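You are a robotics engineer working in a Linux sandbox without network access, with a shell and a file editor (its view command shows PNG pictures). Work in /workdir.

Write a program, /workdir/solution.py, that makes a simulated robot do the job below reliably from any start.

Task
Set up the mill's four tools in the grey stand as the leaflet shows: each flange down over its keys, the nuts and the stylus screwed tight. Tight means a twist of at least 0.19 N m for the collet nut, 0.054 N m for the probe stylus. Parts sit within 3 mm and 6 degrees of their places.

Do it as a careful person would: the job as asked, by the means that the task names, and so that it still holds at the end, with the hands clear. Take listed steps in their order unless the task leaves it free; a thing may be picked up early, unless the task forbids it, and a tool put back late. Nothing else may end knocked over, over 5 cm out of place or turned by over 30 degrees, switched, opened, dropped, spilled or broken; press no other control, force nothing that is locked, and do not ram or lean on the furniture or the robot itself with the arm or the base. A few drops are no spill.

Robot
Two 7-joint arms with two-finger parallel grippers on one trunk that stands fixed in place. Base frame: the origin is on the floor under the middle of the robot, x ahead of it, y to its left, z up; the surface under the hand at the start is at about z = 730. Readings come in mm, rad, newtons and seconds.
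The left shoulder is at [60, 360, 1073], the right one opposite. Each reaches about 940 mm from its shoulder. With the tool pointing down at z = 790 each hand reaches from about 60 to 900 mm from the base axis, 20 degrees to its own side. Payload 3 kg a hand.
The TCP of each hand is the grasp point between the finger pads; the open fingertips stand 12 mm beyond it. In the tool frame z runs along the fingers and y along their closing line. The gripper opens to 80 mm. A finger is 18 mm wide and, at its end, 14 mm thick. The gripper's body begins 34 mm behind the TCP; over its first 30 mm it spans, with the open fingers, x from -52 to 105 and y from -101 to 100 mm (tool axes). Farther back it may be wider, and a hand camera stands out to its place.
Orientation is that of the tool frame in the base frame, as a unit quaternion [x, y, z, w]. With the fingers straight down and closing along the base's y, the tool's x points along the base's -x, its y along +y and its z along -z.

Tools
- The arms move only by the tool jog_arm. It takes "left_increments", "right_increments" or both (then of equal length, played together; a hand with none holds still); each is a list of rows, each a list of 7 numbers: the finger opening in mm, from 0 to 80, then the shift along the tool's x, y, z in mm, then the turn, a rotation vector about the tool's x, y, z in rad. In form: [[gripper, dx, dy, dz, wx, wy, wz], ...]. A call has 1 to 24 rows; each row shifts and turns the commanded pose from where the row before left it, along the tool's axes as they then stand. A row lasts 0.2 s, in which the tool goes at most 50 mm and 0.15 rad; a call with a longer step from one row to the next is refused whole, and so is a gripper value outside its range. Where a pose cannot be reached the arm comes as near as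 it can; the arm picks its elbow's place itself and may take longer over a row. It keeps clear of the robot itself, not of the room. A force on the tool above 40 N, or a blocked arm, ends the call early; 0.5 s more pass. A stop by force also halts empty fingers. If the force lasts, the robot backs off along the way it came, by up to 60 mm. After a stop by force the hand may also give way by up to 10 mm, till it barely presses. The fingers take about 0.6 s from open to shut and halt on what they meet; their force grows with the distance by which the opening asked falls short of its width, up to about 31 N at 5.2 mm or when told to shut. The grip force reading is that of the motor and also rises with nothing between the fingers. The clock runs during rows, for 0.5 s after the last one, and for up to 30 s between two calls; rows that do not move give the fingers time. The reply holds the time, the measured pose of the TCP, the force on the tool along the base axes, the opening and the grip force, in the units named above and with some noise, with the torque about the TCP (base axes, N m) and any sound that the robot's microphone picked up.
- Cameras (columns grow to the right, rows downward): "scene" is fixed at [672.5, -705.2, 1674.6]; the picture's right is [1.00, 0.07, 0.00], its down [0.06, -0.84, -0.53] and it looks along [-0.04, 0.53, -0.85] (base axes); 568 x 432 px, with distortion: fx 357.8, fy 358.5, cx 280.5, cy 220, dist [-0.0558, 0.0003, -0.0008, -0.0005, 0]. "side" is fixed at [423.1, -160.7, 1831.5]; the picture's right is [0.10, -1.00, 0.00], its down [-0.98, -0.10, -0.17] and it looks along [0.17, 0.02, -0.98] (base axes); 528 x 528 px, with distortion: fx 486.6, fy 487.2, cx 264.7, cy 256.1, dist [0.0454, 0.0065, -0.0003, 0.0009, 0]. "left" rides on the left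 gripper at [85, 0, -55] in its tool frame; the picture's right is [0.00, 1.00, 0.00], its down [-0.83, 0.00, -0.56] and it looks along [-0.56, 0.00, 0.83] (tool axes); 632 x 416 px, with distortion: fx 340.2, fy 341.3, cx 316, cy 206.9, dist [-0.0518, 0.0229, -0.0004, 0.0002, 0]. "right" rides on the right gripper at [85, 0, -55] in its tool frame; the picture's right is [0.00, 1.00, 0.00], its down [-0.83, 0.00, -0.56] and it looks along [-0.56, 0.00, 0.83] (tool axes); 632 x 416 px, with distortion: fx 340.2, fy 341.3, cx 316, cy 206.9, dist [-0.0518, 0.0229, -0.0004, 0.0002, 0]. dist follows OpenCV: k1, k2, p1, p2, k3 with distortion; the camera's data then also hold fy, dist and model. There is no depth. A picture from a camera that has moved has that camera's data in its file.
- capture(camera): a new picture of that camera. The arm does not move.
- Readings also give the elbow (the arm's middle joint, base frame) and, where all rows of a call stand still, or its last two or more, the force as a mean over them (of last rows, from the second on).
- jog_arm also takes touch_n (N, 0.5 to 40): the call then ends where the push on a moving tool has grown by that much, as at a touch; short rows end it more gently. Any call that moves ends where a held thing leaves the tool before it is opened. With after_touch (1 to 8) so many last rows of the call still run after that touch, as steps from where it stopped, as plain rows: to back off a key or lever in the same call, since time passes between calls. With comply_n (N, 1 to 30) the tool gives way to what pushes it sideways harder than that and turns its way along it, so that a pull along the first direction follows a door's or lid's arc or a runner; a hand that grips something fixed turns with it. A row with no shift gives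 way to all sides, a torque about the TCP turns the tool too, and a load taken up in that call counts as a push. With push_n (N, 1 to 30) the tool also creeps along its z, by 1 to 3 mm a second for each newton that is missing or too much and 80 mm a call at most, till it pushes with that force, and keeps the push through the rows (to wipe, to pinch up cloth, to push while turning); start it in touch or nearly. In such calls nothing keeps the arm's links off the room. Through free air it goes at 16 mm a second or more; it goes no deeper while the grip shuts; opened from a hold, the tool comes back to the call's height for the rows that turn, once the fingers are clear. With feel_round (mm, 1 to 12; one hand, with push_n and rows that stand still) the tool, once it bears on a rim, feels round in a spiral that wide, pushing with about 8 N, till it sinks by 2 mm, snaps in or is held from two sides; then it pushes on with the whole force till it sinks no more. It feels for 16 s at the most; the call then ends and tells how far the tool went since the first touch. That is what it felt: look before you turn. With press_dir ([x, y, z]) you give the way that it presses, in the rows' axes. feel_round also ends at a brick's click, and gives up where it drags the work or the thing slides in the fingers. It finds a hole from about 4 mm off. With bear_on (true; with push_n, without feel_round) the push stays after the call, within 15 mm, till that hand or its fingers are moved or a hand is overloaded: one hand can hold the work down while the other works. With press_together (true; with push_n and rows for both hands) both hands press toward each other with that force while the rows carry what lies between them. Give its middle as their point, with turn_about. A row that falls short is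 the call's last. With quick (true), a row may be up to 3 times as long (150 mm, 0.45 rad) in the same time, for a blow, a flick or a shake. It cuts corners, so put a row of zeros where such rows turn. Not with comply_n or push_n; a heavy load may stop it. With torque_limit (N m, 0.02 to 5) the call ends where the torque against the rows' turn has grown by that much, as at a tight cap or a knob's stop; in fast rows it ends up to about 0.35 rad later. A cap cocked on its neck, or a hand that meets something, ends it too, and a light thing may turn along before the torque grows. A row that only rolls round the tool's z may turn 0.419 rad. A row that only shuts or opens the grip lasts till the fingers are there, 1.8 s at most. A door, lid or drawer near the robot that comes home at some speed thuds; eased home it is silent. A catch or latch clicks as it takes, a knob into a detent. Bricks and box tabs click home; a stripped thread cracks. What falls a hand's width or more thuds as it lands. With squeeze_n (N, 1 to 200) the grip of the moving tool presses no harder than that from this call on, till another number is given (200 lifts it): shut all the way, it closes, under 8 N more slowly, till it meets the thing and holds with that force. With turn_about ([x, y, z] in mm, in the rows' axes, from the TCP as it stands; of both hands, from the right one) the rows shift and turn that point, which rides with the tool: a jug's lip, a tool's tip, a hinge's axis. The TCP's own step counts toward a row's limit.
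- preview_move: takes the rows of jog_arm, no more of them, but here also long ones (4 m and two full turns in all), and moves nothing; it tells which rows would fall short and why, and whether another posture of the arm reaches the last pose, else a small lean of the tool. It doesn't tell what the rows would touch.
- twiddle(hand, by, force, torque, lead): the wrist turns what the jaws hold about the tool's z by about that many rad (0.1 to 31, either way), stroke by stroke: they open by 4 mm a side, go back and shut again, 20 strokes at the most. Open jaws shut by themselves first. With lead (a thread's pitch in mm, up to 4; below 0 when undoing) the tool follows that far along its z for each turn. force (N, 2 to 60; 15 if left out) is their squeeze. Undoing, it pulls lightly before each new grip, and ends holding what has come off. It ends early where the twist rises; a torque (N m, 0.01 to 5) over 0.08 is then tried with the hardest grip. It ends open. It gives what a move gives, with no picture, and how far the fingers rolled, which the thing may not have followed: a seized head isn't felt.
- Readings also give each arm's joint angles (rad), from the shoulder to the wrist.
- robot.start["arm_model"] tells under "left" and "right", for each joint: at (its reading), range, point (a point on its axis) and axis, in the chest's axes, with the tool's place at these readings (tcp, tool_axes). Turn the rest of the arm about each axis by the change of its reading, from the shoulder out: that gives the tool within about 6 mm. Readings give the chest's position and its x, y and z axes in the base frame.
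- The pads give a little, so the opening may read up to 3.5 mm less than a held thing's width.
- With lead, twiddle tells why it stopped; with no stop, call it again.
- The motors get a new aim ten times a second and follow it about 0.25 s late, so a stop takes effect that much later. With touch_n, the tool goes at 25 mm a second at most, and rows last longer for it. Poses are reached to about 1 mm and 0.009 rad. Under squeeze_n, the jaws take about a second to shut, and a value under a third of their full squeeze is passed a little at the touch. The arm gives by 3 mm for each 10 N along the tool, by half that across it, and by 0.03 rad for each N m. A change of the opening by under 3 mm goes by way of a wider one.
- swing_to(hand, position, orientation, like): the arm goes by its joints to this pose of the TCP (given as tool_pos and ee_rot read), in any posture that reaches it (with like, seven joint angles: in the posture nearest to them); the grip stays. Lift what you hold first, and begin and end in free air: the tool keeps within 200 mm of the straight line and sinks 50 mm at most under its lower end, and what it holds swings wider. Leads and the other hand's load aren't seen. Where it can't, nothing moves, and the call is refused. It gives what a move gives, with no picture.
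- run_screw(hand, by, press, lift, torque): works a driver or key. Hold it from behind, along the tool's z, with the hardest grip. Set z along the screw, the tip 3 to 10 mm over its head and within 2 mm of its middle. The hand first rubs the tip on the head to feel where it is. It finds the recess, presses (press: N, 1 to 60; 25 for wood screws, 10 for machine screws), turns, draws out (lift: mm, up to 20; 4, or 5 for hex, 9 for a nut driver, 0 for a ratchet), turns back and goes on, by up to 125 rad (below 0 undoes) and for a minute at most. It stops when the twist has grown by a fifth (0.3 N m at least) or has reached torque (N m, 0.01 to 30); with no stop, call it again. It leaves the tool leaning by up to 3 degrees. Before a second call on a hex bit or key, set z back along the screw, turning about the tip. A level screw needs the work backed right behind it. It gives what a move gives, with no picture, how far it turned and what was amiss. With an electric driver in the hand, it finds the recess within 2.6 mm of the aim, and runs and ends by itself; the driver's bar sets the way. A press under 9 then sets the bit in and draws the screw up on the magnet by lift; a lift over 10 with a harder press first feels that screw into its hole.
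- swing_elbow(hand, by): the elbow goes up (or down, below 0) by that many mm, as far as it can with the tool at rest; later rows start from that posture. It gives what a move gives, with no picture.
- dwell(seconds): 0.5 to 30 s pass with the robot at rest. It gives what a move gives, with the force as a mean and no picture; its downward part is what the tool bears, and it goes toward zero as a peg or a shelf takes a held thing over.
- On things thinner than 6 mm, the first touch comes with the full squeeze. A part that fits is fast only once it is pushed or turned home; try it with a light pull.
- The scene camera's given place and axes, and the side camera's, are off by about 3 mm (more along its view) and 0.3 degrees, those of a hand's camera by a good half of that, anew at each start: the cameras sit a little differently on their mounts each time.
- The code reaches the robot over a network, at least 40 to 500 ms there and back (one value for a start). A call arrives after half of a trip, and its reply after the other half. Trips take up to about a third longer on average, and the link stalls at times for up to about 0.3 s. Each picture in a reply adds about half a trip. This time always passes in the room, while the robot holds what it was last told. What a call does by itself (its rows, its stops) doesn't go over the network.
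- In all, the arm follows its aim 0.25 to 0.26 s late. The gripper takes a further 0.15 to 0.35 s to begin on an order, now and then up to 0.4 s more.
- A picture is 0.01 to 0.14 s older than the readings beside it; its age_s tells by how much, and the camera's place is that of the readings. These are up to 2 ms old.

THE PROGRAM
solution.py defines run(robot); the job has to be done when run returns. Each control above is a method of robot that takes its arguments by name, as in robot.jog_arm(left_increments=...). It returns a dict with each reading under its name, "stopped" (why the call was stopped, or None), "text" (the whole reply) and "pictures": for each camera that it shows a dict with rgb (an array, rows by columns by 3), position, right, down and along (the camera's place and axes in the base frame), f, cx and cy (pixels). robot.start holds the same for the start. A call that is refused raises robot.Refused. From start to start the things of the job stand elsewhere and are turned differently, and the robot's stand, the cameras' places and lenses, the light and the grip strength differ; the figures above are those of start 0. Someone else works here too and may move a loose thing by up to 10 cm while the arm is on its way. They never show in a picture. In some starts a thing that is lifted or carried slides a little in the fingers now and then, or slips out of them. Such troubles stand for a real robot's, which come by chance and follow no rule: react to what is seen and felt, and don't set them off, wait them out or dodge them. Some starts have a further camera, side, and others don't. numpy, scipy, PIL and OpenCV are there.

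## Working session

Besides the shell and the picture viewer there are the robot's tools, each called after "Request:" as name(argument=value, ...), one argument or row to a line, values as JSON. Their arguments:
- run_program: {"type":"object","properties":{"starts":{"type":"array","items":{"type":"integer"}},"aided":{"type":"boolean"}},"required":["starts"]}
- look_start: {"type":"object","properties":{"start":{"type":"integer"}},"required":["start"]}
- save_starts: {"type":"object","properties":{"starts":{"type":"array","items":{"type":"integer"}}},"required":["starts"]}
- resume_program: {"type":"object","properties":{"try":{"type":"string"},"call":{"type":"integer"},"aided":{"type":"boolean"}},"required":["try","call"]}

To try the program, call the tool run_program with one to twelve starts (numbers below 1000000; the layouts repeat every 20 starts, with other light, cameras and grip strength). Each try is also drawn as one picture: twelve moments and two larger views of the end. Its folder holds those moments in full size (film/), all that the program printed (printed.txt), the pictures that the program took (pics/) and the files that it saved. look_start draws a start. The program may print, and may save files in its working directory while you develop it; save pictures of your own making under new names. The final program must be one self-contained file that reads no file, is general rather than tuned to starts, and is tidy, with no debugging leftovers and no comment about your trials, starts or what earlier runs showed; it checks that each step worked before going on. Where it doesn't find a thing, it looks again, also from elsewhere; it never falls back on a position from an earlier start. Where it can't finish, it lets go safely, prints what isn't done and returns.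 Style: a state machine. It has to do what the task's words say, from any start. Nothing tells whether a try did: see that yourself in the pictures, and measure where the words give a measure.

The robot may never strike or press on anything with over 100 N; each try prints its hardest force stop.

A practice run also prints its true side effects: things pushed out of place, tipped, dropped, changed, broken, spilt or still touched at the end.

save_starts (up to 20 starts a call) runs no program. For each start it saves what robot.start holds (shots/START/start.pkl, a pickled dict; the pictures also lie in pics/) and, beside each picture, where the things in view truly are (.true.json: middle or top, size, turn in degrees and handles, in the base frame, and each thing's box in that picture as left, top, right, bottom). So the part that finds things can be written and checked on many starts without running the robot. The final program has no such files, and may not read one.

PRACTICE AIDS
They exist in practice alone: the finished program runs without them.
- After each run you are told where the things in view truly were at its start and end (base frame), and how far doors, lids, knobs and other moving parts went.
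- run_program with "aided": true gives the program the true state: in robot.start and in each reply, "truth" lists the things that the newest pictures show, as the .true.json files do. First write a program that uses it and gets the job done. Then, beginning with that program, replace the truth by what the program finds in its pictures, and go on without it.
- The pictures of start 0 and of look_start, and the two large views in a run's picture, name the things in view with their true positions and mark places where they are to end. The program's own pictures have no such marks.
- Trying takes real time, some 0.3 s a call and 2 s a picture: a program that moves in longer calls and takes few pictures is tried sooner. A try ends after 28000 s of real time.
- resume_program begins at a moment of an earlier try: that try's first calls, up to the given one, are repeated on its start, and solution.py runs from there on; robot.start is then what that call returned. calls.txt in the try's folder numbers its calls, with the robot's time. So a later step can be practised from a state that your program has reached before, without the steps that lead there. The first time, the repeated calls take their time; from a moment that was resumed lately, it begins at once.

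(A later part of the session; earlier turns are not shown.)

```bash
cd /workdir && cat debug.py exp/inject.py build.py ed.py story.py show.sh brief.sh && ls runs | tail -30
```

```text
# ======== debug
import json as _json, pickle as _pickle, time as _time, traceback as _tb
np.set_printoptions(suppress=True, linewidth=220, precision=1)
_LOG=[];_CALLS=[];_PICS=[]
_NAMES={'chuck':'chuck','probe':'touch probe','red collet':'large','green collet':'medium','blue collet':'small','end mill':'end mill','chamfer mill':'chamfer','drill':'drill','nut':'nut','stylus':'stylus'}
def _log(*a):
    _LOG.append(' '.join(str(x) for x in a))
class _Proxy:
    def __init__(s,r): s._r=r;s.start=r.start;s.Refused=r.Refused;s.clock=0;s.truth=[];s.n=0;s.last=r.start
    def __getattr__(s,name):
        f=getattr(s._r,name)
        def call(**k):
            try: r=f(**k)
            except s._r.Refused as e:
                _log('   REFUSED',name,e);_CALLS.append((name,k,str(e)));raise
            s.n+=1
            c=dict(r);c['pictures']={n:{a:b for a,b in p.items() if a!='rgb'} for n,p in (r.get('pictures') or {}).items()}
            _CALLS.append((name,k,c));s.clock=r.get('clock',s.clock)
            if 'right_tool_pos' in r: s.last=r
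            if name=='capture':
                s.truth=r.get('truth') or []
                _PICS.append(dict(name=str(len(_PICS)),tool=list(map(float,s.last['right_tool_pos'])),rot=list(map(float,s.last['right_ee_rot'])),opening=s.last['right_opening'],truth=s.truth))
                _log('   %6.1f #%d picture %d'%(s.clock,s.n,len(_PICS)-1))
            elif name=='preview_move':
                if 'fall short' in r['text']: _log('   preview',r['text'][:200].replace('\n',' | '))
            elif 'left_increments' not in k:
                ex=[l[:110] for l in r['text'].split('\n') if not l.startswith(('clock','left_','right_','chest','left joints','right joints','stops so far','truth'))]
                A=Rotation.from_quat(r['right_ee_rot']).as_matrix().T
                _log('   %6.1f #%d'%(s.clock,s.n),len(k.get('right_increments',[])),{a:b for a,b in k.items() if a not in('right_increments','turn_about','press_dir')} or '',np.array(r['right_tool_pos']),'yaw %.0f p %.0f'%(bearing(A[1])-90,math.degrees(math.atan2(-A[0,2],-A[2,2])))+(' r %.0f'%math.degrees(math.asin(A[1,2])) if abs(A[1,2])>0.03 else ''),'F',r['right_force'],'Tz',r['right_ft_torque'][2],'op',r['right_opening'],'j7',r['right_joint angles'][6],ex or '')
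            return r
        return call
def _wrap(name,after=None):
    f=getattr(Job,name)
    @functools.wraps(f)
    def g(s,*a,**k):
        if not after: _log('%6.1f #%d STATE'%(s.robot.clock,s.robot.n),name,s.part and (s.part.kind.name,s.part.pocket),'att',s.attempts)
        if name in('choose','locate','grasp','search','screw') and not s.arm.holding: _snap(s,name)
        t=_time.process_time()
        try: r=f(s,*a,**k)
        except Exception as e:
            if not after: _log('  TROUBLE',repr(e))
            raise
        if after: after(s,r,*a)
        if _time.process_time()-t>5: _log('  cpu',name,round(_time.process_time()-t,1))
        return r
    setattr(Job,name,g)
_SNAPS=[];_REFS=[]
def _plain(v):
    return (type(v).__name__,[_plain(x) for x in v]) if isinstance(v,tuple) and hasattr(v,'_fields') else ('',v)
def _unplain(v): return globals()[v[0]](*[_unplain(x) for x in v[1]]) if v[0] else v[1]
def _snap(s,name):
    W=s.world
    if not _REFS: _REFS.extend((tuple(p),{k:_plain(x) for k,x in vars(v).items() if k not in('camera','cache','heeded')}) for p,v in s.references)
    _SNAPS.append(_pickle.dumps(dict(state=name,clock=s.robot.clock,camera=vars(s.camera),holes=W.holes,bench=W.bench,fx=[tuple(f.frame) for f in(W.stand,W.rack,W.tray)],
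        parts=[{k:v for k,v in vars(p).items() if k not in('kind','solid')} for p in W.parts],steps=[LEAFLET.index(x) for x in s.steps],
        part=s.part and W.parts.index(s.part),leads=[tuple(l) for l in s.leads],arm=(_plain(s.arm.aim),s.arm.yaw,s.arm.grip))))
def _restore(s,path,clock,state=None):
    refs,snaps=_pickle.load(open(path+'/snaps.pkl','rb'));snaps=[_pickle.loads(x) for x in snaps]
    d=[x for x in snaps if abs(x['clock']-clock)<0.06 and state in(None,x['state'])][0];W=s.world
    vars(s.camera).update(d['camera']);W.bench=d['bench'];W.holes=d.get('holes',[])
    for f,x in zip((W.stand,W.rack,W.tray),d['fx']): f.frame=Frame(*x)
    for p,x in zip(W.parts,d['parts']): vars(p).update(x)
    s.steps=[LEAFLET[i] for i in d['steps']];s.part=None if d['part'] is None else W.parts[d['part']];s.leads=[Sighting(*l) for l in d['leads']]
    s.arm.aim,s.arm.yaw,s.arm.grip=_unplain(d['arm'][0]),*d['arm'][1:]
    for p,x in refs:
        v=View.__new__(View);vars(v).update({k:_unplain(y) for k,y in x.items()});v.camera=s.camera;v.cache={};v.heeded=np.ones(v.clear.shape,np.float32);s.references.append((Pose(*p),v))
    return getattr(s,d['state'])
def _true(s,c):
    T=[x for x in s.robot.truth if _NAMES[s.part.kind.name] in x['name']]
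    if not T: return ''
    x=min(T,key=lambda x:np.linalg.norm(np.array(x['centre'])-c));return 'TRUE %s yaw %s tilt %s z %s'%(x['centre'],x['yaw'],x['tilt'],x['foot_top_z'])
def _seen(s,r,*a):
    p=s.part;c=p.at(p.solid.length/2);_log('  SEEN',r,'centre',c,'foot z %.1f tilt %.1f bearing %.0f'%(p.foot[2],tilt(p.axis),bearing(p.axis)),'slot',p.slot,_true(s,c))
def _held(s,r):
    f=to_base(s.arm.frame,s.hold.foot);c=f+s.hold.axis@s.arm.frame.axes*s.part.solid.length/2;_log('  HELD',s.hold.foot,'pitch %.1f'%s.hold.pitch,'foot',f,'centre',c,_true(s,c))
for _n in 'survey calibrate take_stock choose locate search judge grasp lift carry insert set_down screw straighten follow_lead recover give_up finish'.split():
    if hasattr(Job,_n): _wrap(_n)
_wrap('locate',lambda s,r:_seen(s,'%s %.2f'%(r.__name__,_LAST[0].score if _LAST[0] else 0)));_wrap('check_hold',lambda s,r,*a:_held(s,r))
_LAST=[None];_cl0=World.close_look
def _cl(s,p,v): _LAST[0]=_cl0(s,p,v);return _LAST[0]
World.close_look=_cl
_wrap('plan_grip',lambda s,r:_log('  GRIP',r[0].pose,'op',r[0].opening,'merit %.1f'%r[0].merit,'hold',r[0].hold,r[1],'' if r[1] else r[2]))
_wrap('plan_strokes',lambda s,r:_log('  STROKES',r))
_wrap('entered',lambda s,r,c:_log('  entered',r,c,'height %.1f'%s.height()))
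_wrap('calibrate',lambda s,r:_log('  CAL bench %.1f'%s.world.bench,[f.frame.place for f in s.world.fixtures],s.camera.mount*[1,1,1,1e3,1e3,1e3],s.camera.offset))
_wrap('take_stock',lambda s,r:_log('  STOCK',[(p.kind.name,p.foot) for p in s.world.parts]))
_wrap('search',lambda s,r:_log('  LEADS',s.part.foot,[(round(l.score,2),l.foot+l.axis*s.part.solid.length/2,round(tilt(l.axis))) for l in s.leads]))
def run(robot):
    P=_Proxy(robot);J=Job(P)
    try: _MAIN(J)
    except Exception: _log(_tb.format_exc());print(_tb.format_exc())
    finally:
        print('clock',P.clock,'calls',P.n,'pictures',len(_PICS))
        open('log.txt','w').write('\n'.join(_LOG)+'\n');_json.dump(_PICS,open('log.json','w'))
        _pickle.dump((_REFS,_SNAPS),open('snaps.pkl','wb'))
        _pickle.dump(({k:v for k,v in robot.start.items() if k!='pictures'},_CALLS),open('calls.pkl','wb'))
def _MAIN(J): J.run()

# ======== injected drops
import random as _random
_INJ=dict(phase=None,at=None,done=set(),p=lambda J:0.3 if J.part.kind in HOLDERS else 0.45)
_play0=Arm.play
def _arm(name):
    f=getattr(Job,name)
    @functools.wraps(f)
    def g(s):
        key=(s.part.kind.name,s.part.pocket)
        if name=='lift' and key not in _INJ['done']:
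            _INJ['done'].add(key)
            _INJ['phase']=_random.choice(['lift']+['carry']*7+['insert']*2) if _random.random()<_INJ['p'](s) else None
        _INJ['armed']=_INJ['phase']==name
        if _INJ['armed']: _INJ['phase']=None
        return f(s)
    setattr(Job,name,g)
for _n in('lift','carry','insert'): _arm(_n)
def _play(s,poses,*a,**k):
    if _INJ.pop('armed',False) and len(poses)>2:
        i=_random.randrange(len(poses)-1);_log('  INJECT %d/%d'%(i,len(poses)),poses[min(i+1,len(poses)-1)].place)
        rows=rows_through(s.aim,poses[:i+3],0.0);op=min(80,s.opening+9)
        for r in rows[i:]: r[0]=op
        for j in range(0,len(rows),24): s.jog(rows[j:j+24])
        s.aim=poses[:i+3][-1];s.yaw=s.aim.yaw;s.grip=op;s.holding=False
        raise Dropped('injected')
    return _play0(s,poses,*a,**k)
Arm.play=_play
def _MAIN(J):
    _random.seed(int(J.robot.start['right_tool_pos'][0]*10+J.robot.start['left_tool_pos'][1]*1000)+_SEED);J.run()
_SEED=0
import glob,sys
s=open('/workdir/src/0_doc.txt').read()+''.join(open(f).read() for f in sorted(glob.glob('/workdir/src/[a-z]_*.py')))
for f in sys.argv[1:]: s+=open(f).read()
compile(s,'solution.py','exec');open('/workdir/solution.py','w').write(s);print(s.count('\n'),'lines')
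def sub(path,a,b):
    path='/workdir/src/'+path if not path.startswith('/') else path
    s=open(path).read(); assert s.count(a)==1,(path,a,s.count(a)); open(path,'w').write(s.replace(a,b))
def cut(path,start,end,new):
    path='/workdir/src/'+path
    s=open(path).read(); assert s.count(start)==1,(path,start,s.count(start)); i=s.index(start); j=s.index(end,i+len(start)) if end else len(s)
    open(path,'w').write(s[:i]+new+s[j:])
"""story.py run... : one line per step that had trouble"""
import sys,re,glob
full='-f' in sys.argv
for d in [d for a in sys.argv[1:] if a[0]!='-' for d in sorted(glob.glob('runs/'+a+'*'),key=lambda x:int(x.split('start')[1]))]:
    try: L=open(d+'/log.txt').read().replace('np.float64','').replace('np.int64','').replace('array','').split('\n')
    except OSError: print(d,'no log');continue
    steps=[];cur=None
    n=lambda s:[round(float(x)) for x in re.findall(r'-?\d+\.?\d*(?:e-?\d+)?',s)]
    for l in L:
        m=re.search(r"^ *([\d.]+) #(\d+) STATE (\w+) (.*) att",l)
        if m:
            t,st,who=m.group(1),m.group(3),m.group(4)
            if st=='choose': cur=dict(who=None,ev=[],bad=False,t=t);steps.append(cur)
            elif cur:
                if st!='finish': cur['who']=who
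                if st=='give_up': cur['ev'].append('**GIVE UP**');cur['bad']=True
                if st=='screw': cur['ev'].append('screw')
            continue
        if not cur: 
            if 'TROUBLE' in l: print(d,l)
            continue
        if 'Traceback' in l: cur['ev'].append('**CRASH**');cur['bad']=True
        if 'INJECT' in l: cur['ev'].append('INJ%s'%n(l.split('[')[1]));cur['bad']=True
        elif 'TROUBLE' in l and 'injected' not in l: cur['ev'].append('!!%s@%s'%(l.split('(',1)[1][1:-2][:60],t));cur['bad']=True
        elif 'LEADS' in l: cur['ev'].append('search');cur['bad']=True
        elif 'SEEN' in l:
            m=re.search(r'SEEN (\w+) ([\d.]+) centre (\[.*?\]) foot z \S+ tilt (\S+) bearing (\S+) slot \S+ ?(?:TRUE (\[.*?\]) yaw (\S+) tilt (\S+))?',l)
            if m.group(1)!='judge': cur['ev'].append('miss'+('(true %s t%s)'%(n(m.group(6)),m.group(8)) if m.group(6) and full else ''));continue
            c=n(m.group(3));e=''
            if m.group(6):
                T=n(m.group(6));err=max(abs(a-b) for a,b in zip(c,T));te=abs(float(m.group(8))-float(m.group(4)))
                if err>4 or te>5: e='(TRUE %s t%s)'%(T,m.group(8))
            else: e='(no truth)'
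            cur['ev'].append('%s%s%s'%(str(c).replace(' ',''),' t%.0f b%s'%(float(m.group(4)),m.group(5)) if float(m.group(4))>3 else '',e))
        elif 'GRIP' in l:
            m=re.search(r'yaw=\(?([-\d.e]+)\)?, pitch=\(?([-\d.e]+)\)?, roll=\(?([-\d.e]+)',l);g=[round(float(x)) for x in m.groups()]
            cur['ev'].append('%s(%d,%d%s)'%('G' if 'Landing' in l else 'lay',g[0],g[1],',r%d'%g[2] if g[2] else ''))
        elif 'HELD' in l: cur['ev'].append('held p%s'%re.search(r'pitch (\S+)',l).group(1))
        elif 'entered False' in l:
            if cur['ev'][-1].startswith('rim'): cur['ev'][-1]='rim%d'%(int(cur['ev'][-1][3:])+1)
            else: cur['ev'].append('rim1')
    print('==',d,'clock',t)
    for s in steps:
        if s['bad'] or len(s['ev'])>6: print(' ',s['t'],s['who'],' '.join(s['ev'][2:] if not full else s['ev']).replace(', ',',')[:2500 if full else 620])
#!/bin/bash
# show.sh run pattern n [width] : n lines from the first match on
grep -m1 -B${5:-2} -A$3 -- "$2" runs/$1/log.txt | sed 's/np.float64//g; s/array//g; s/\(\.[0-9]\)[0-9]\{3,\}/\1/g; s/(right hand): //; s/the force on the tool changed by as much as was asked.*/TOUCH/' | cut -c1-${4:-210}
#!/bin/bash
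# brief.sh run from_clock to_clock
awk -v a=$2 -v b=$3 '{ if ($2 ~ /^#/) t=$1+0; if (t>=a && t<=b) print }' runs/$1/log.txt | grep -v 'STATE judge\|STATE choose\|picture' | sed 's/np.float64//g; s/array//g; s/\(\.[0-9]\)[0-9]\{3,\}/\1/g; s/(right hand): //; s/the force on the tool changed by as much as was asked.*/TOUCH/; s/ \+/ /g' | grep -v -E "${5:-^ [0-9.]+ #[0-9]+ [0-9]+ [^a-z]*(touch_n[^a-z]*)?yaw.*j7 [-0-9.]+ $}" | cut -c1-${4:-260}
013_start7
014_start4
014_start7
015_start0
016_start1
016_start10
016_start11
016_start12
016_start13
016_start2
016_start3
016_start5
016_start8
016_start9
017_start13
018_start13
019_start0
019_start2
019_start4
019_start7
019_start8
019_start9
020_start14
020_start15
020_start16
020_start17
020_start18
020_start19
020_start21
020_start25
```

```bash
cd /workdir && cat mock.py t_p.py t_s.py t_o.py t_ch.py lab.py mont.py
```

```text
"""kinematic mock: shakes out logic errors, no pictures"""
import sys,time
from lab import *
def world(W):
    W.stand.frame=Frame(np.array([670,-189.8,824.]),frame_along(UP,heading(-90)));W.rack.frame=Frame(np.array([600,132,824.]),frame_along(UP,heading(90)));W.tray.frame=Frame(np.array([604,-512,754.]),frame_along(UP,heading(90)))
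    xy=[(559,91),(559,173),(641,91),(641,173),(547,-512),(547,-570),(547,-454),(667,-446),(667,-490),(667,-534),(602,-449),(607,-512),(612,-576),(667,-578)]
    for p,q,s in zip(W.parts,xy,[55,115,150,105]+[None]*10):
        p.foot=np.r_[q,W.home(p.kind).frame.place[2]-p.kind.sink];p.floor=p.kind.sink-1;p.slot=s
class Mock:
    class Refused(Exception): pass
    def __init__(s,verbose=False):
        s.f=Frame(np.array([500,-247,1039.]),Pose(0,0,0).axes);s.op=80;s.clock=0;s.job=None;s.n=0;s.turn=0;s.v=verbose;s.start=s.reply()
    def reply(s,stop=None):
        r=dict(stopped=stop,text=stop or '',clock=s.clock)
        for h in('left','right'): r.update({h+'_tool_pos':s.f.place.copy(),h+'_ee_rot':Rotation.from_matrix(s.f.axes.T).as_quat(),h+'_opening':s.op,h+'_ft_torque':[0,0,0.5*(s.turn>1500)]})
        return r
    def jog_arm(s,right_increments,**k):
        J=s.job;s.n+=1;s.clock+=0.7;assert 1<=len(right_increments)<=24
        for r in right_increments:
            r=np.array(r,float);assert np.linalg.norm(r[1:4])<=50 and (np.linalg.norm(r[4:])<=0.15 or (not r[1:6].any() and abs(r[6])<=0.419)),r
            s.op=r[0] or (J.part.kind.width if sys._getframe(2).f_code.co_name=='take' and sys._getframe(3).f_code.co_name=='screw' else (J.grip.width or J.part.kind.width) if s.op>(J.grip.width or J.part.kind.width) else s.op)
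            a=np.array(k.get('turn_about',[0,0,0]));A=turned(r[4:]).T@s.f.axes
            s.f=Frame(to_base(s.f,r[1:4]+a)-a@A,A);s.clock+=max(0.2,np.linalg.norm(r[1:4])/25*('touch_n' in k))
            if 'torque_limit' in k:
                s.turn+=math.degrees(np.linalg.norm(r[4:]))
                if s.turn>1500: return s.reply('torque grew')
            if 'touch_n' in k and J.hold and s.state=='insert':
                d=824+J.part.kind.touch-to_base(s.f,J.hold.foot)[2]
                if d>0: s.f=Frame(s.f.place+d*UP,s.f.axes);s.turn=0;return s.reply('as much as was asked')
        if s.v: print('     ',len(right_increments),s.f.place,k.keys())
        return s.reply()
    def dwell(s,seconds): s.clock+=seconds;return s.reply()
    def preview_move(s,right_increments): assert len(right_increments)<=24;return s.reply()
def make(verbose=False):
    M=Mock(verbose);J=Job(M);M.job=J;world(J.world);J.arm.look=lambda c:None;J.check_hold=lambda *a:None
    def close_look(p,v):
        return Sighting(1,p.foot,p.axis,p.floor)
    J.world.close_look=close_look;globals()['slot_bearing']=lambda f,v:55;import lab;lab.slot_bearing=lambda f,v:55
    return M,J
def go(M,J,show=True):
    st=J.choose
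    while st:
        M.state=st.__name__;t=time.time();st=st()
        if show and M.state in('grasp','screw','set_down'): print('%5.0f %3d'%(M.clock,M.n),M.state,J.part.kind.name,J.grip.pose,J.grip.opening,J.landing,'%.1fs'%(time.time()-t),J.plan_strokes()[0].pitch if M.state=='screw' else '',J.plan_strokes()[1:] if M.state=='screw' else '')
if __name__=='__main__':
    M,J=make();t=time.time();go(M,J);print(M.clock,M.n,time.time()-t)
from mock import *
import re
def tidy(s): return re.sub(r'(\.\d)\d{3,}',r'\1',str(s).replace('np.float64','').replace('np.int64','').replace('array',''))
def case(idx,c,tl,b,verbose=False):
    M,J=make(verbose);W=J.world
    for k,(p,(kind,pk)) in enumerate(zip(W.parts,LEAFLET)):
        if k<idx: p.pocket=pk;p.seen_as(Sighting(1,W.stand.pocket(pk)+kind.seat*UP,UP,kind.hidden-1));p.placed=True
    p=J.part=W.parts[idx];p.pocket=LEAFLET[idx][1];J.steps=[]
    ax=heading(b)*math.sin(math.radians(tl))+UP*math.cos(math.radians(tl))
    c=np.r_[c,0.];c=(W.surface(c) if not W.stand.covers(c) else np.r_[c[:2],730])+rest_height(p.solid,ax[None])[0]*UP
    p.seen_as(Sighting(1,c-ax*p.solid.length/2,ax,-1));out=[];t=time.time()
    for n in range(4):
        try: g,l,s=J.plan_grip()
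        except Trouble as e: out.append('NONE');break
        out.append('%s y%.0f p%.0f r%.0f op%.0f'%('G' if g.width else 'rough',g.pose.yaw,g.pose.pitch,g.pose.roll,g.opening)+(' -> land y%.0f p%.0f %s s%.0f'%(l.yaw,g.hold.pitch,'turn' if l.turns else '',l.short) if l else ' -> lay %s y%.0f p%.0f'%(s.place.round(),s.yaw,s.pitch)))
        if l: break
        ax=g.hold.axis@s.axes;c=to_base(s,g.hold.foot)+ax*p.solid.length/2;ax=unit(ax*[1,1,0]);c[2]=730+rest_height(p.solid,ax[None])[0];p.seen_as(Sighting(1,c-ax*p.solid.length/2,ax,-1))
    return '%.0fs '%(time.time()-t)+' | '.join(out)
if __name__=='__main__':
    C=[(0,(549,-83),75,90),(1,(549,-200),75,-90),(3,(549,-83),75,180),(2,(560,-230),75,0),(2,(565,-230),0,0),(3,(580,-230),75,60),(4,(617,-66),0,0),(4,(588,-75),82,30),(5,(467,-406),82,100),(7,(603,-68),90,0),(7,(603,-68),90,180),(7,(542,-282),90,90),(8,(519,-221),90,-90),(9,(555,-269),90,80),(9,(510,-269),90,90),(9,(530,-269),90,10),(10,(449,-459),180,0),(12,(529,-245),180,0),(11,(549,-147),0,0),(12,(815,-225),180,0),(13,(540,-323),90,90),(13,(511,-339),90,-175),(12,(520,-200),90,0)]
    for c in C[int(sys.argv[1])::2]: print(LEAFLET[c[0]][0].name,c[1:],case(*c),flush=True)
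from t_ch import *
import time
KINDS={k.name:k for k,_ in LEAFLET}
def cases(run):
    cam,W,R,S=load(run);D=pickle.load(open(f'runs/{run}/drops.pkl','rb'))
    P0=S[0]['parts']
    W.holes=[circle_edges(p['foot']+k.sink*UP,k.solid.radius+2,3).points for p,(k,_) in zip(P0,LEAFLET) if k.sink and p['foot'] is not None]
    for n,rec in enumerate(D):
        W.parts=[]
        for name,foot,axis,floor in rec['parts'][:14]:
            p=Part(KINDS[name]);p.foot,p.axis,p.floor=foot,axis,floor
            if name not in('chuck','probe') and foot is not None and foot[2]>830 : p.foot=None   # pretended
            W.parts.append(p)
        part=Part(KINDS[rec['kind']]);part.pocket=rec['pocket']
        yield n,rec,cam,W,R,part
if __name__=='__main__':
  for run in sys.argv[1:]:
    for n,rec,cam,W,R,part in cases(run):
        V=[mkview(run,str(rec['refs']+k),cam) for k in range(5)]
        t=time.time()
        for v,r in zip(V,R): W.heed_news(v,r)
        L=W.leads(part,V);T=rec['truth'][-1] if rec['truth'] else None
        d=lambda s:np.linalg.norm(s.foot+s.axis*part.solid.length/2-T['centre']) if T else 999
        U=[]
        for s in L:
            if all(np.linalg.norm(s.foot+s.axis*part.solid.length/2-u.foot-u.axis*part.solid.length/2)>20 for u in U): U.append(s)
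        f=lambda s:'%.2f(%.1f,t%.0f)'%(s.score,d(s),tilt(s.axis)) if s else 'None'
        out=''
        near=[s for s in U if d(s)<30]
        if near and 'close' in rec:
            try:
                C=[mkview(run,str(rec['close']+k),cam) for k in range(2)];part.seen_as(near[0]);out='CLOSE '+f(W.close_look(part,C))
            except Exception as e: out=repr(e)
        print(run[-2:],n,rec['kind'],T and (np.round(T['centre']).tolist(),T['tilt']),'%.0fs'%(time.time()-t),len(L),' '.join(f(s) for s in U[:3]),out,flush=True)
from lab import *
import pickle,sys
st,C=pickle.load(open(f'runs/{sys.argv[1]}/calls.pkl','rb'))
fr=lambda r:Frame(np.array(r['right_tool_pos']),Rotation.from_quat(r['right_ee_rot']).as_matrix().T)
aim=fr(st);E=[];n=0
for name,k,r in C:
    n+=1
    if name!='jog_arm' or 'right_increments' not in k or isinstance(r,str): continue
    a=np.array(k.get('turn_about',[0,0,0]));pure=not any(np.any(x[4:]) and np.abs(x[4:]).max()>1e-4 for x in k['right_increments'])
    for x in k['right_increments']:
        x=np.array(x);A=turned(x[4:]).T@aim.axes;aim=Frame(to_base(aim,x[1:4]+a)-a@A,A)
    m=fr(r)
    if r['stopped'] and not pure or 'push_n' in k:
        if E: e=np.array(E);print('  mean',e.mean(0),'sd',e.std(0),len(e))
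        print(r['clock'],n,'resync',r['stopped'] and r['stopped'][:30],list(k));aim=m;E=[]
        if r['clock']>float(sys.argv[2]): break
        continue
    E.append(np.degrees(Rotation.from_matrix(m.axes.T@aim.axes).as_rotvec()))
    if r['stopped'] and len(E)>3 or len(E)>25: e=np.array(E);print(r['clock'],n,'  mean',e.mean(0),'sd',e.std(0),len(e));E=[]
    if r['clock']>float(sys.argv[2]): break
from lab import *
import pickle,sys
def load(run):
    refs,snaps=pickle.load(open(f'runs/{run}/snaps.pkl','rb'));d=pickle.loads(snaps[-1])
    cam=Camera();vars(cam).update(d['camera']);W=World();W.bench=d['bench']
    for f,x in zip((W.stand,W.rack,W.tray),d['fx']): f.frame=Frame(*x)
    R=[mkview(run,str(k),cam) for k in (0,1,2,7,8)]
    return cam,W,R,[pickle.loads(s) for s in snaps]
if __name__=='__main__':
    run=sys.argv[1];cam,W,R,S=load(run);first=int(sys.argv[2]) if len(sys.argv)>2 else pickle.load(open(f'runs/{run}/drops.pkl','rb'))[5]['refs']
    ims=[]
    for k,r in enumerate(R[:4]):
        v=mkview(run,str(first+k),cam);m=changes(v,r,750)
        a=np.ascontiguousarray(v.rgb[::-1,::-1,::-1]);b=a.copy();b[m[::-1,::-1]>0]=(255,0,255);ims+=[a,b]
    mont(ims,2,'v/ch.png',1.0)
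import glob,json,cv2,numpy as np,data
from mont import mont
np.set_printoptions(suppress=True,linewidth=220,precision=2)
for f in sorted(glob.glob('/workdir/src/[a-z]_*.py')): exec(compile(open(f).read(),f,'exec'))
def mkview(run,name,cam):
    e=data.get(run,name);op=e['opening']
    v=View(data.pic(e),cam,Frame(np.array(e['tool']),Rotation.from_quat(e['rot']).as_matrix().T),op);v.e=e;v.name=name
    return v
def draw(v,pts,s=3,crop=None,col=(0,0,255),im=None):
    if im is None:
        im=np.ascontiguousarray(v.rgb[:,:,::-1]).copy();im[v.clear==0]//=2
        im=cv2.resize(im,None,fx=s,fy=s,interpolation=cv2.INTER_CUBIC)
    uv=v.project(pts)
    for u,w in (uv+0.5)*s-0.5: cv2.circle(im,(int(u*16),int(w*16)),12,col,-1,cv2.LINE_AA,4)
    if crop:
        c=((uv.min(0)+uv.max(0))/2*s).astype(int);im=cv2.copyMakeBorder(im,crop,crop,crop,crop,0)
        c=np.clip(c,0,[632*s,416*s])+crop;im=im[c[1]-crop:c[1]+crop,c[0]-crop:c[0]+crop]
    return np.ascontiguousarray(im[::-1,::-1])
import sys, cv2, numpy as np
def mont(files, cols, out, scale=1.0, labels=None):
    ims=[cv2.imread(f) if isinstance(f,str) else f for f in files]
    ims=[cv2.resize(i,None,fx=scale,fy=scale,interpolation=cv2.INTER_CUBIC if scale>1 else cv2.INTER_AREA) for i in ims]
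    h=max(i.shape[0] for i in ims); w=max(i.shape[1] for i in ims)
    rows=(len(ims)+cols-1)//cols
    M=np.zeros((rows*h,cols*w,3),np.uint8)
    for k,i in enumerate(ims):
        r,c=divmod(k,cols); M[r*h:r*h+i.shape[0],c*w:c*w+i.shape[1]]=i
        if labels: cv2.putText(M,str(labels[k]),(c*w+4,r*h+16),cv2.FONT_HERSHEY_SIMPLEX,0.5,(0,255,255),1)
    cv2.imwrite(out,M)
import pickle
def P(run,name): return pickle.load(open(f'runs/{run}/{name}.pkl','rb'))
def I(run,name,rot=True):
    im=P(run,name)['rgb'][:,:,::-1]
    return np.ascontiguousarray(im[::-1,::-1] if rot else im)
```

```bash
cd /workdir && python story.py 020_ | cut -c1-560
```

```text
== runs/020_start14 clock 1800.5
  43.8 ('chuck', 0) !!it slipped out of the fingers@70.0 miss search [570,-68,804] G(20,0) INJ[670,-68,973] [670,-67,809]
  142.0 ('chuck', 1) INJ[548,-89,886] search [561,-124,756] t75 b-81 G(111,-5,r-25) !!the fingers met something@202.4 miss search miss miss [561,-124,756] t75 b-81 G(-65,5,r25) held p26.0 held p26.0 [670,-149,816] G(22,0) [670,-150,809]
  411.1 ('probe', 3) !!it slipped out of the fingers@432.9 search miss miss miss miss miss miss search miss miss miss miss miss miss search miss miss miss miss miss miss search miss miss miss miss miss miss search miss miss miss miss miss miss search miss miss miss miss miss miss search miss miss miss miss !!the arm was stopped (blocked)@974.3 miss miss search **GIVE UP**
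  1075.9 ('blue collet', 2) !!it slipped out of the fingers@1092.4 miss search [540,-386,747] t180 b0 lay(120,-55) [507,-226,742] t82 b4 G(4,-25) !!the fingers met something@1182.8 [507,-227,742] t82 b4 G(4,-25) !!the fingers met something@1199.4 search miss [507,-226,742] t82 b4 G(4,-25) !!the fingers met something@1261.4 search miss [507,-226,742] t82 b3 G(3,-25) !!the fingers met something@1319.8 search miss miss miss [507,-226,742] t82 b3 G(3,-25) !!the fingers met something@1393.3 search **GIVE UP**
  1485.8 ('nut', 0) INJ[670,-68,910] [670,-67,892] screw [670,-68,886]
== runs/020_start15 clock 2372.9
  96.9 ('chuck', 1) INJ[547,-89,885] search [546,-113,756] t75 b-91 G(93,20,r-15) held p20.0 held p20.0 [669,-149,815] G(32,0) held p0.0 [670,-149,808]
  387.5 ('green collet', 1) INJ[670,-149,926] [675,-151,891] t59 b-17 G(-17,-45) [670,-149,877]
  570.9 ('drill', 2) INJ[643,-230,980] miss search miss miss miss miss miss miss search miss miss miss miss miss miss search miss miss miss miss miss miss search miss miss miss miss miss miss search miss miss miss miss miss miss search miss miss miss miss miss miss search miss miss miss miss miss miss search miss miss miss miss miss miss search **GIVE UP**
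  1371.4 ('nut', 0) INJ[583,-67,905] search miss miss miss miss miss miss search miss miss miss miss miss miss search miss miss miss miss miss miss search miss miss miss miss miss miss search miss miss miss miss miss miss search miss miss miss miss miss miss search miss miss miss miss miss miss search miss miss miss miss miss miss search **GIVE UP**
== runs/020_start16 clock 1038.6
  220.2 ('red collet', 0) INJ[511,-353,780] search [516,-390,747] G(70,0) [670,-66,878]
  366.4 ('end mill', 0) INJ[670,-66,963] miss search [477,-67,738] t89 b-178 G(182,-50) [671,-65,898]
  471.3 ('chamfer mill', 1) INJ[567,-422,828] search [476,-358,736] t91 b66 G(66,-30) held p60.8 rim2 [670,-149,895]
  566.5 ('drill', 2) INJ[525,-406,839] search [528,-400,734] t90 b-148 lay(90,0) !!it slipped out of the fingers@648.2 [520,-388,734] t90 b-112 G(72,0) held p-89.9 rim6 !!the arm was stopped (blocked)@707.3 !!the arm was stopped (blocked)@710.9 !!the arm was stopped (blocked)@713.8 !!the arm was stopped (blocked)@716.6 !!the arm was stopped (blocked)@719.4 !!the arm was stopped (blocked)@722.2 !!the arm was stopped (blocked)@725.1 !!the arm was stopped (blocked)@727.9 !!the arm was stopped (blocked)@730.7 !!the arm was stopped (blocked)@733.6 !!the arm w
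  761.9 ('nut', 0) !!the arm was stopped (blocked)@767.8 !!the arm was stopped (blocked)@770.6 !!the arm was stopped (blocked)@773.6 !!the arm was stopped (blocked)@776.4 !!the arm was stopped (blocked)@779.3 !!the arm was stopped (blocked)@782.2 !!the arm was stopped (blocked)@785.9 !!the arm was stopped (blocked)@788.9 [607,-448,766] G(40,0) !!the fingers did not close on it@799.8 miss !!the arm was stopped (blocked)@815.6 !!the arm was stopped (blocked)@824.9 !!the arm was stopped (blocked)@834.1 search **GIVE UP**
  847.3 ('nut', 1) INJ[507,-210,770] !!the arm was stopped (blocked)@870.3 !!the arm was stopped (blocked)@880.7 !!the arm was stopped (blocked)@892.1 !!the arm was stopped (blocked)@901.4 !!the arm was stopped (blocked)@910.5 !!the arm was stopped (blocked)@921.3 search **GIVE UP**
  933.1 ('stylus', 3) INJ[634,-312,924] [664,-314,911] t149 b20(TRUE [608,-340,737] t90) lay(20,-45) !!the fingers did not close on it@964.0 miss !!the arm was stopped (blocked)@982.8 !!the arm was stopped (blocked)@992.8 !!the arm was stopped (blocked)@1003.1 !!the arm was stopped (blocked)@1014.6 !!the arm was stopped (blocked)@1025.2 search **GIVE UP**
== runs/020_start17 clock 1192.9
  215.6 ('red collet', 0) INJ[548,-512,793] [547,-512,763] G(10,0) [670,-67,877]
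  367.4 ('chamfer mill', 1) INJ[613,-490,854] search [638,-490,789] G(20,0) [669,-149,893]
== runs/020_start18 clock 1737.2
  97.8 ('chuck', 1) INJ[547,12,948] search miss miss miss miss miss miss search miss miss miss miss miss miss search miss miss miss miss miss miss search miss miss miss miss miss miss search miss miss miss miss miss miss search miss miss miss miss miss miss search miss miss miss miss miss miss search miss miss miss miss miss miss search **GIVE UP**
  744.7 ('chuck', 2) INJ[672,-231,974] [670,-230,809]
  834.2 ('red collet', 0) INJ[509,-162,780] search [512,-169,741] t82 b84 G(92,-50) !!it slipped out of the fingers@920.0 search [561,-127,741] t82 b-130 lay(20,15) [504,-230,741] t82 b177 G(177,-55) held p27.3 [670,-66,877]
  1032.4 ('blue collet', 2) !!it slipped out of the fingers@1051.3 search [447,-384,741] t82 b-127 G(49,30) held p-52.2 [670,-230,878]
  1221.8 ('nut', 0) !!it slipped out of the fingers@1241.6 search [557,-433,766] G(20,0) screw [670,-67,885]
== runs/020_start19 clock 1399.3
  261.2 ('green collet', 1) INJ[539,-426,831] search [568,-351,742] t89 b-81(TRUE [568,-352,742] t83) G(-89,-30) [670,-148,878]
  392.2 ('end mill', 0) INJ[670,-66,967] miss search [792,-239,738] t90 b149 !!there is no room to grip it@467.0 [792,-239,738] t90 b149 !!there is no room to grip it@478.6 [793,-239,738] t89 b149 !!there is no room to grip it@490.5 [793,-239,738] t89 b149 !!there is no room to grip it@502.2 [793,-239,738] t89 b149 !!there is no room to grip it@513.9 [793,-239,738] t89 b149 !!there is no room to grip it@525.8 [793,-239,738] t90 b149 !!there is no room to grip it@537.6 [793,-239,738] t89 b149 !!there is no room to grip it@549.5 [793,-239,738] t90 b149 !!t
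  628.5 ('drill', 2) INJ[523,-260,816] search [532,-253,734] t90 b85 lay(50,15) [524,-227,734] t90 b-1 G(-1,-15) [671,-230,898]
  970.9 ('nut', 2) INJ[508,-379,798] search [481,-351,742] t180 b0 lay(72,-55) [505,-233,751] t91 b0 G(0,-25) !!the arm was stopped (blocked)@1083.8 [506,-264,751] t90 b0 G(0,-25) !!it slipped out of the fingers@1115.5 search [611,-253,742] t180 b0 !!there is no room to grip it@1163.6 [611,-253,742] t180 b0 !!there is no room to grip it@1182.0 [611,-253,742] t180 b0 !!there is no room to grip it@1200.5 [611,-253,742] t180 b0 !!there is no room to grip it@1219.7 [611,-253,742] t180 b0 !!there is no room to grip it@1238.3 [611,-253,742] t180 b0 !!there is 
== runs/020_start21 clock 2659.7
  39.2 ('chuck', 0) INJ[671,-67,969] [670,-66,808]
  208.6 ('red collet', 0) INJ[552,-512,803] [535,-516,771] G(20,0) [670,-67,876]
  294.8 ('blue collet', 2) INJ[670,-231,924] [670,-232,877]
  431.4 ('nut', 0) held p0.0 rim31 !!it does not go in@453.0 [595,-454,766] G(70,0) held p0.0 rim31 !!it does not go in@581.9 [596,-456,766] G(-50,0) held p0.0 rim31 !!it does not go in@707.7 [595,-454,766] G(90,0) held p0.0 rim31 !!it does not go in@835.8 [596,-454,766] G(-70,0) held p0.0 rim31 !!it does not go in@963.9 [597,-454,766] G(120,0) held p0.0 rim31 !!it does not go in@1093.5 [588,-458,766] G(70,0) held p0.0 rim31 !!it does not go in@1220.6 [590,-457,766] G(60,0) held p0.0 rim31 !!it does not go in@1348.1 [581,-454,766] G(60,0) held p0.0 rim31
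  2096.2 ('nut', 1) INJ[669,-148,920] [670,-149,890] screw [670,-149,885]
  2251.7 ('nut', 2) INJ[550,-558,790] search [552,-560,766] G(16,-35) screw [670,-231,884]
== runs/020_start25 clock 1546.9
  149.8 ('chuck', 2) INJ[559,173,935] [558,173,809] G(-4,0) [670,-231,809]
  269.0 ('red collet', 0) INJ[508,-162,780] search [515,-181,747] G(20,0) [670,-67,876]
  364.8 ('green collet', 1) INJ[550,-570,804] [547,-570,763] G(10,0) [670,-148,877]
  540.6 ('drill', 2) INJ[611,-534,863] search [630,-534,774](TRUE [630,-534,794] t0) G(20,0) [670,-232,900]
  872.9 ('nut', 1) INJ[506,-317,788] search [506,-330,742] G(20,0) !!the fingers did not close on it@939.4 miss search [568,-265,742] G(0,0) screw [670,-149,886]
```

View /workdir/start0/pics/000_scene.png

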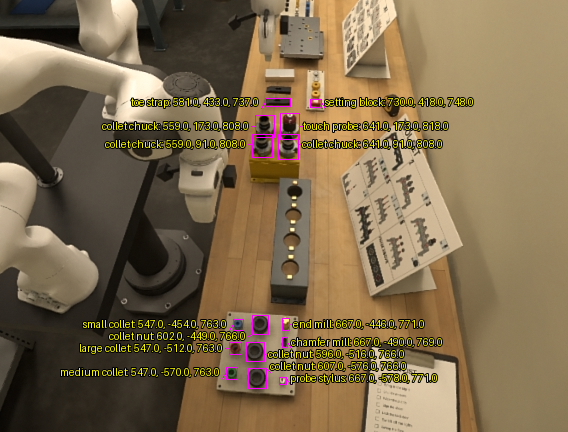

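```bash
cd /workdir && awk '{ if ($2 ~ /^#/) t=$1+0; if (t>=1160 && t<=1200) print }' runs/020_start14/log.txt | sed 's/np.float64//g; s/array//g; s/\(\.[0-9]\)[0-9]\{3,\}/\1/g' | cut -c1-300 | head -50
```

```text
   1160.7 #528 17 {'touch_n': 6} [ 539.6 -380.1  748. ] yaw -240 p -55 F [0.7, -0.7, 0.0] Tz 0.02 op 36.2 j7 -0.223 
   1163.4 #529 3  [ 539.5 -380.1  748. ] yaw -240 p -55 F [0.1, 0.0, 0.0] Tz -0.02 op 24.4 j7 -0.223 
1163.4 #529 STATE lift ('blue collet', 2) att 6
   1164.6 #530 2 {'touch_n': 22} [ 539.4 -380.2  756.4] yaw -240 p -55 F [-0.5, 0.9, -1.3] Tz 0.01 op 24.4 j7 -0.243 
1164.6 #530 STATE set_down ('blue collet', 2) att 6
   1172.3 #531 22  [ 508.6 -230.   769.5] yaw -0 p 35 F [0.1, 0.5, -0.3] Tz -0.01 op 24.4 j7 -1.742 
   1173.9 #532 4 {'touch_n': 4} [ 508.1 -229.8  752.6] yaw -0 p 35 F [-0.6, 0.1, -0.1] Tz -0.01 op 24.4 j7 -1.67 
   1175.6 #533 1  [ 508.1 -229.9  752.7] yaw -0 p 35 F [-0.6, 0.1, 0.0] Tz -0.02 op 36.2 j7 -1.67 
   1176.8 #534 2  [ 508.3 -228.1  785.5] yaw 0 p 35 F [-0.2, 0.4, -1.5] Tz -0.02 op 36.2 j7 -1.662 
1176.8 #534 STATE locate ('blue collet', 2) att 6
   1179.5 #535 6  [ 508.  -229.8  822.6] yaw -0 p -0 F [-0.2, -0.2, 0.0] Tz 0.02 op 79.6 j7 -0.195 
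   1179.5 #536 picture 197
   1182.8 #537 10  [ 508.4 -232.   822.9] yaw 73 p -0 F [0.4, 0.3, 0.4] Tz -0.01 op 79.6 j7 -1.318 
   1182.8 #538 picture 198
  SEEN judge 0.52 centre [ 507.  -226.5  741.7] foot z 739.3 tilt 82.0 bearing 4 slot None TRUE [506.0, -226.0, 742.0] yaw -129.0 tilt 83 z [726.0, 758.0]
1182.8 #538 STATE judge ('blue collet', 2) att 6
1182.8 #538 STATE grasp ('blue collet', 2) att 7
  GRIP Pose(place=([ 515.7, -225.9,  751.3]), yaw=(3.6), pitch=(-25.0), roll=(0.0)) op 42 merit 4.5 hold Hold(foot=([18.4,  0. , 21.8]), axis=([-0.8,  0. , -0.5]), slot=None) Landing(yaw=(14.9), last_yaw=(14.9), short=(0.0)) 
   1188.2 #540 11  [ 515.7 -224.4  787.7] yaw 4 p -25 F [-0.4, 0.2, 0.0] Tz 0.02 op 41.6 j7 -0.23 
   1189.8 #541 3 {'touch_n': 6} [ 515.9 -223.9  773.6] yaw 4 p -25 F [-0.6, -0.3, 0.8] Tz 0.01 op 41.6 j7 -0.251 
   1191.7 #542 6 {'touch_n': 6} [ 516.7 -224.7  759.1] yaw 4 p -25 F [-0.5, -0.5, -0.5] Tz 0.01 op 41.6 j7 -0.262 ['stopped in row 6 (right hand): the force on the tool changed by as much as was asked; the commanded pose now l']
  TROUBLE Trouble('the fingers met something')
1191.7 #542 STATE recover ('blue collet', 2) att 7
   1192.9 #543 1  [ 515.9 -225.1  759.3] yaw 4 p -25 F [1.7, -0.8, 0.8] Tz 0.03 op 51.7 j7 -0.262 
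   1194.4 #544 3  [ 514.5 -225.5  819.1] yaw 4 p -25 F [-0.3, 1.2, -0.3] Tz 0.02 op 51.7 j7 -0.201 
1194.4 #544 STATE locate ('blue collet', 2) att 8
   1196.1 #545 4  [ 505.7 -226.5  815.6] yaw 0 p 0 F [0.2, 0.3, -0.2] Tz 0.04 op 79.5 j7 -0.23 
   1196.1 #546 picture 199
   1199.4 #547 10  [ 506.  -225.1  815.7] yaw -73 p 0 F [-0.1, -0.8, -0.5] Tz 0.0 op 79.5 j7 0.895 
   1199.4 #548 picture 200
  SEEN judge 0.54 centre [ 506.9 -226.7  741.7] foot z 739.3 tilt 82.0 bearing 4 slot None TRUE [506.0, -226.0, 742.0] yaw -129.0 tilt 83 z [726.0, 758.0]
1199.4 #548 STATE judge ('blue collet', 2) att 8
1199.4 #548 STATE grasp ('blue collet', 2) att 9
   preview right hand would fall short: row 6 (row 6: joint 5 at its end (1 is at the shoulder); short by 16.0 mm and 0.122 rad; no clear posture reaches the last pose from here; it does with the tool turned by 
   preview right hand would fall short: row 6 (row 6: joint 5 at its end (1 is at the shoulder); short by 28.0 mm and 0.227 rad; no clear posture reaches the last pose from here; it does with the tool turned by 
  GRIP Pose(place=([ 515.7, -226. ,  751.3]), yaw=(4.2), pitch=(-25.0), roll=(0.0)) op 42 merit 4.5 hold Hold(foot=([18.4, -0. , 21.8]), axis=([-0.8,  0. , -0.5]), slot=None) Landing(yaw=(14.9), last_yaw=(14.9), short=(0.0)) 
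```

```bash
cd /workdir && awk '{ if ($2 ~ /^#/) t=$1+0; if (t>=672 && t<=722) print }' runs/020_start16/log.txt | sed 's/np.float64//g; s/array//g; s/\(\.[0-9]\)[0-9]\{3,\}/\1/g' | cut -c1-330 | head -70
```

```text
    672.3 #342 3  [ 517.1 -391.7  745.2] yaw 72 p 0 F [-2.7, 0.6, 0.4] Tz -0.09 op 7.2 j7 -2.142 
 672.3 #342 STATE lift ('drill', 2) att 8
    674.5 #343 7 {'touch_n': 22} [ 518.  -392.6  777.2] yaw 72 p 0 F [-0.1, -0.9, 0.1] Tz 0.02 op 7.1 j7 -2.08 
 674.5 #343 STATE carry ('drill', 2) att 8
    681.8 #344 22  [ 657.4 -235.1  957. ] yaw -171 p -89 F [0.2, 0.7, -0.4] Tz 0.02 op 7.1 j7 0.942 
 681.8 #344 STATE insert ('drill', 2) att 8
    683.9 #345 3 {'touch_n': 5} [ 657.3 -234.8  942.4] yaw -171 p -89 F [0.3, 0.5, -0.7] Tz 0.02 op 7.1 j7 0.932 
    684.7 #346 1  [ 660.3 -232.7  942.3] yaw -171 p -89 F [-0.3, 0.5, -1.0] Tz -0.01 op 7.1 j7 0.929 
    685.9 #347 13 {'touch_n': 4} [ 660.6 -232.8  939.6] yaw -171 p -89 F [0.1, 0.5, -0.4] Tz 0.01 op 7.1 j7 0.923 ['stopped in row 3 (right hand): the force on the tool changed by as much as was asked; the commanded pose now l']
    685.9 #348 picture 83
  HELD [-43.9  -0.   11.1] pitch -89.9 foot [ 670.5 -231.2  895.4] centre [ 671.5 -231.1  935.4] TRUE [672.0, -231.0, 936.0] yaw 149.0 tilt 8 z [896.0, 977.0]
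  entered False [ 670.3 -230.8  824.1] height 71.3
    687.1 #349 1  [ 660.8 -232.8  943.8] yaw -171 p -89 F [-0.2, -0.9, -1.0] Tz 0.03 op 7.1 j7 0.925 
    687.9 #350 1  [ 662.2 -232.7  943.5] yaw -171 p -89 F [0.1, -0.1, 0.2] Tz 0.0 op 7.1 j7 0.923 
    689.4 #351 13 {'touch_n': 4} [ 662.3 -232.4  937.5] yaw -171 p -89 F [-0.8, 0.5, -0.1] Tz 0.01 op 7.1 j7 0.918 ['stopped in row 4 (right hand): the force on the tool changed by as much as was asked; the commanded pose now l']
  entered False [ 671.5 -230.8  824.1] height 69.2
    690.3 #352 1  [ 662.1 -232.8  940.6] yaw -171 p -89 F [0.8, 0.0, -1.5] Tz 0.04 op 7.2 j7 0.92 
    691.2 #353 1  [ 661.6 -231.6  940.8] yaw -171 p -89 F [0.0, 0.6, 0.2] Tz -0.01 op 7.2 j7 0.916 
    692.5 #354 12 {'touch_n': 4} [ 661.7 -231.5  937.2] yaw -171 p -89 F [0.1, 0.0, -0.7] Tz 0.03 op 7.5 j7 0.913 ['stopped in row 3 (right hand): the force on the tool changed by as much as was asked; the commanded pose now l']
  entered False [ 670.9 -229.7  824.1] height 68.9
    693.3 #355 1  [ 661.3 -231.3  941.4] yaw -171 p -89 F [-0.3, -0.3, -1.0] Tz 0.03 op 7.5 j7 0.913 
    694.1 #356 1  [ 660.3 -231.6  941.6] yaw -171 p -89 F [-0.1, 1.0, 0.6] Tz 0.0 op 7.5 j7 0.913 
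    695.5 #357 12 {'touch_n': 4} [ 660.5 -231.5  936.1] yaw -171 p -89 F [0.4, -0.7, -0.3] Tz -0.02 op 7.5 j7 0.906 ['stopped in row 4 (right hand): the force on the tool changed by as much as was asked; the commanded pose now l']
  entered False [ 669.7 -229.7  824.1] height 67.8
    696.4 #358 1  [ 660.6 -231.5  940.2] yaw -171 p -89 F [-0.1, 0.2, -0.6] Tz 0.0 op 7.5 j7 0.908 
    697.2 #359 1  [ 660.1 -232.2  941. ] yaw -171 p -89 F [-0.2, -0.7, -0.2] Tz 0.01 op 7.5 j7 0.908 
    698.6 #360 12 {'touch_n': 4} [ 659.2 -232.3  935. ] yaw -171 p -89 F [-0.6, 0.2, 0.3] Tz 0.03 op 7.5 j7 0.902 ['stopped in row 3 (right hand): the force on the tool changed by as much as was asked; the commanded pose now l']
  entered False [ 669.1 -230.8  824.1] height 66.7
    699.4 #361 1  [ 659.3 -232.5  939.8] yaw -171 p -89 F [0.6, 0.0, -0.3] Tz 0.05 op 7.5 j7 0.902 
    700.3 #362 1  [ 659.5 -233.5  939.5] yaw -171 p -89 F [-0.2, 0.2, -0.3] Tz 0.02 op 7.5 j7 0.904 
    701.7 #363 12 {'touch_n': 4} [ 659.5 -233.7  934.5] yaw -171 p -89 F [-0.1, -1.3, -0.8] Tz -0.01 op 7.5 j7 0.899 ['stopped in row 4 (right hand): the force on the tool changed by as much as was asked; the commanded pose now l']
  entered False [ 669.7 -231.8  824.1] height 66.2
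    702.5 #364 1  [ 660.1 -233.8  938.8] yaw -171 p -89 F [0.4, -0.1, -0.6] Tz -0.02 op 7.5 j7 0.899 
    703.4 #365 1  [ 661.2 -234.4  938.7] yaw -171 p -89 F [0.7, 0.6, -0.7] Tz 0.0 op 7.5 j7 0.901 
    704.8 #366 11 {'touch_n': 4} [ 661.3 -233.4  932. ] yaw -171 p -89 F [0.5, 0.1, -0.3] Tz -0.04 op 7.5 j7 0.892 ['stopped in row 4 (right hand): the force on the tool changed by as much as was asked; the commanded pose now l']
  entered True [ 670.9 -231.8  824.1] height 63.7
    706.1 #367 1  [ 661.2 -233.7  932.8] yaw -171 p -89 F [0.8, 0.7, -0.1] Tz -0.03 op 25.0 j7 0.892 ['heard: thud']
    707.3 #368 2  [ 661.8 -233.3  959.6] yaw -171 p -89 F [-0.8, 0.4, 0.2] Tz -0.05 op 25.0 j7 1.03 
 707.3 #368 STATE locate ('drill', 2) att 8
    709.1 #369 13  [ 661.5 -232.   966.5] yaw -171 p -89 F [-0.5, 0.6, -0.5] Tz -0.03 op 80.1 j7 1.107 ['right hand out of reach, approached as far as the arm can: row 2 (row 2: joint 5 at its end (1 is at the shoul']
  TROUBLE Trouble('the arm was stopped (blocked)')
 709.1 #369 STATE recover ('drill', 2) att 8
    710.0 #370 1  [ 661.5 -232.1  966.5] yaw -171 p -89 F [-0.4, 0.0, -0.1] Tz 0.03 op 80.1 j7 1.107 
    710.9 #371 3  [ 661.6 -232.2  968.6] yaw -171 p -89 F [0.4, 0.4, -0.2] Tz -0.02 op 80.1 j7 1.162 ['right hand out of reach, approached as far as the arm can: row 1 (row 1: joint 5 at its end (1 is at the shoul']
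 710.9 #371 STATE locate ('drill', 2) att 9
    711.9 #372 12  [ 661.6 -232.3  968.6] yaw -171 p -89 F [-0.7, 0.4, 0.0] Tz 0.03 op 80.1 j7 1.161 ['right hand out of reach, approached as far as the arm can: row 1 (row 1: joint 5 at its end (1 is at the shoul']
  TROUBLE Trouble('the arm was stopped (blocked)')
 711.9 #372 STATE recover ('drill', 2) att 9
    712.8 #373 1  [ 661.6 -232.3  968.6] yaw -171 p -89 F [-0.1, -0.6, 0.6] Tz -0.02 op 80.1 j7 1.161 
    713.8 #374 3  [ 661.4 -232.2  971.4] yaw -171 p -89 F [-0.8, 1.3, -0.8] Tz -0.01 op 80.1 j7 1.208 ['right hand out of reach, approached as far as the arm can: row 1 (row 1: joint 5 at its end (1 is at the shoul']
 713.8 #374 STATE locate ('drill', 2) att 10
    714.8 #375 12  [ 661.4 -232.4  971.2] yaw -171 p -89 F [-0.3, 0.9, 0.2] Tz 0.02 op 80.1 j7 1.208 ['right hand out of reach, approached as far as the arm can: row 1 (row 1: joint 5 at its end (1 is at the shoul']
  TROUBLE Trouble('the arm was stopped (blocked)')
 714.8 #375 STATE recover ('drill', 2) att 10
    715.6 #376 1  [ 661.4 -232.4  971.2] yaw -171 p -89 F [0.7, 0.4, -0.4] Tz 0.01 op 80.1 j7 1.208 
    716.6 #377 3  [ 661.2 -232.2  973.2] yaw -171 p -90 F [-0.6, 0.0, -0.2] Tz 0.03 op 80.1 j7 1.141 ['right hand out of reach, approached as far as the arm can: row 1 (row 1: joint 5 at its end (1 is at the shoul']
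 716.6 #377 STATE locate ('drill', 2) att 11
    717.6 #378 12  [ 661.2 -232.2  973.3] yaw -171 p -90 F [0.0, -0.4, 1.1] Tz -0.02 op 80.1 j7 1.141 ['right hand out of reach, approached as far as the arm can: row 1 (row 1: joint 5 at its end (1 is at the shoul']
  TROUBLE Trouble('the arm was stopped (blocked)')
 717.6 #378 STATE recover ('drill', 2) att 11
    718.5 #379 1  [ 661.2 -232.2  973.3] yaw -171 p -90 F [-0.2, 0.0, 0.5] Tz -0.01 op 80.1 j7 1.141 
    719.4 #380 3  [ 661.3 -232.1  975.4] yaw -171 p -90 F [-0.1, -0.7, 0.6] Tz 0.03 op 80.1 j7 1.185 ['right hand out of reach, approached as far as the arm can: row 1 (row 1: joint 5 at its end (1 is at the shoul']
 719.4 #380 STATE locate ('drill', 2) att 12
    720.5 #381 12  [ 661.2 -232.   975.2] yaw -171 p -90 F [0.2, 0.4, 1.3] Tz 0.03 op 80.1 j7 1.185 ['right hand out of reach, approached as far as the arm can: row 1 (row 1: joint 5 at its end (1 is at the shoul']
  TROUBLE Trouble('the arm was stopped (blocked)')
 720.5 #381 STATE recover ('drill', 2) att 12
    721.3 #382 1  [ 661.2 -232.   975.2] yaw -171 p -90 F [-0.4, 1.1, -0.1] Tz -0.03 op 80.1 j7 1.185 
```

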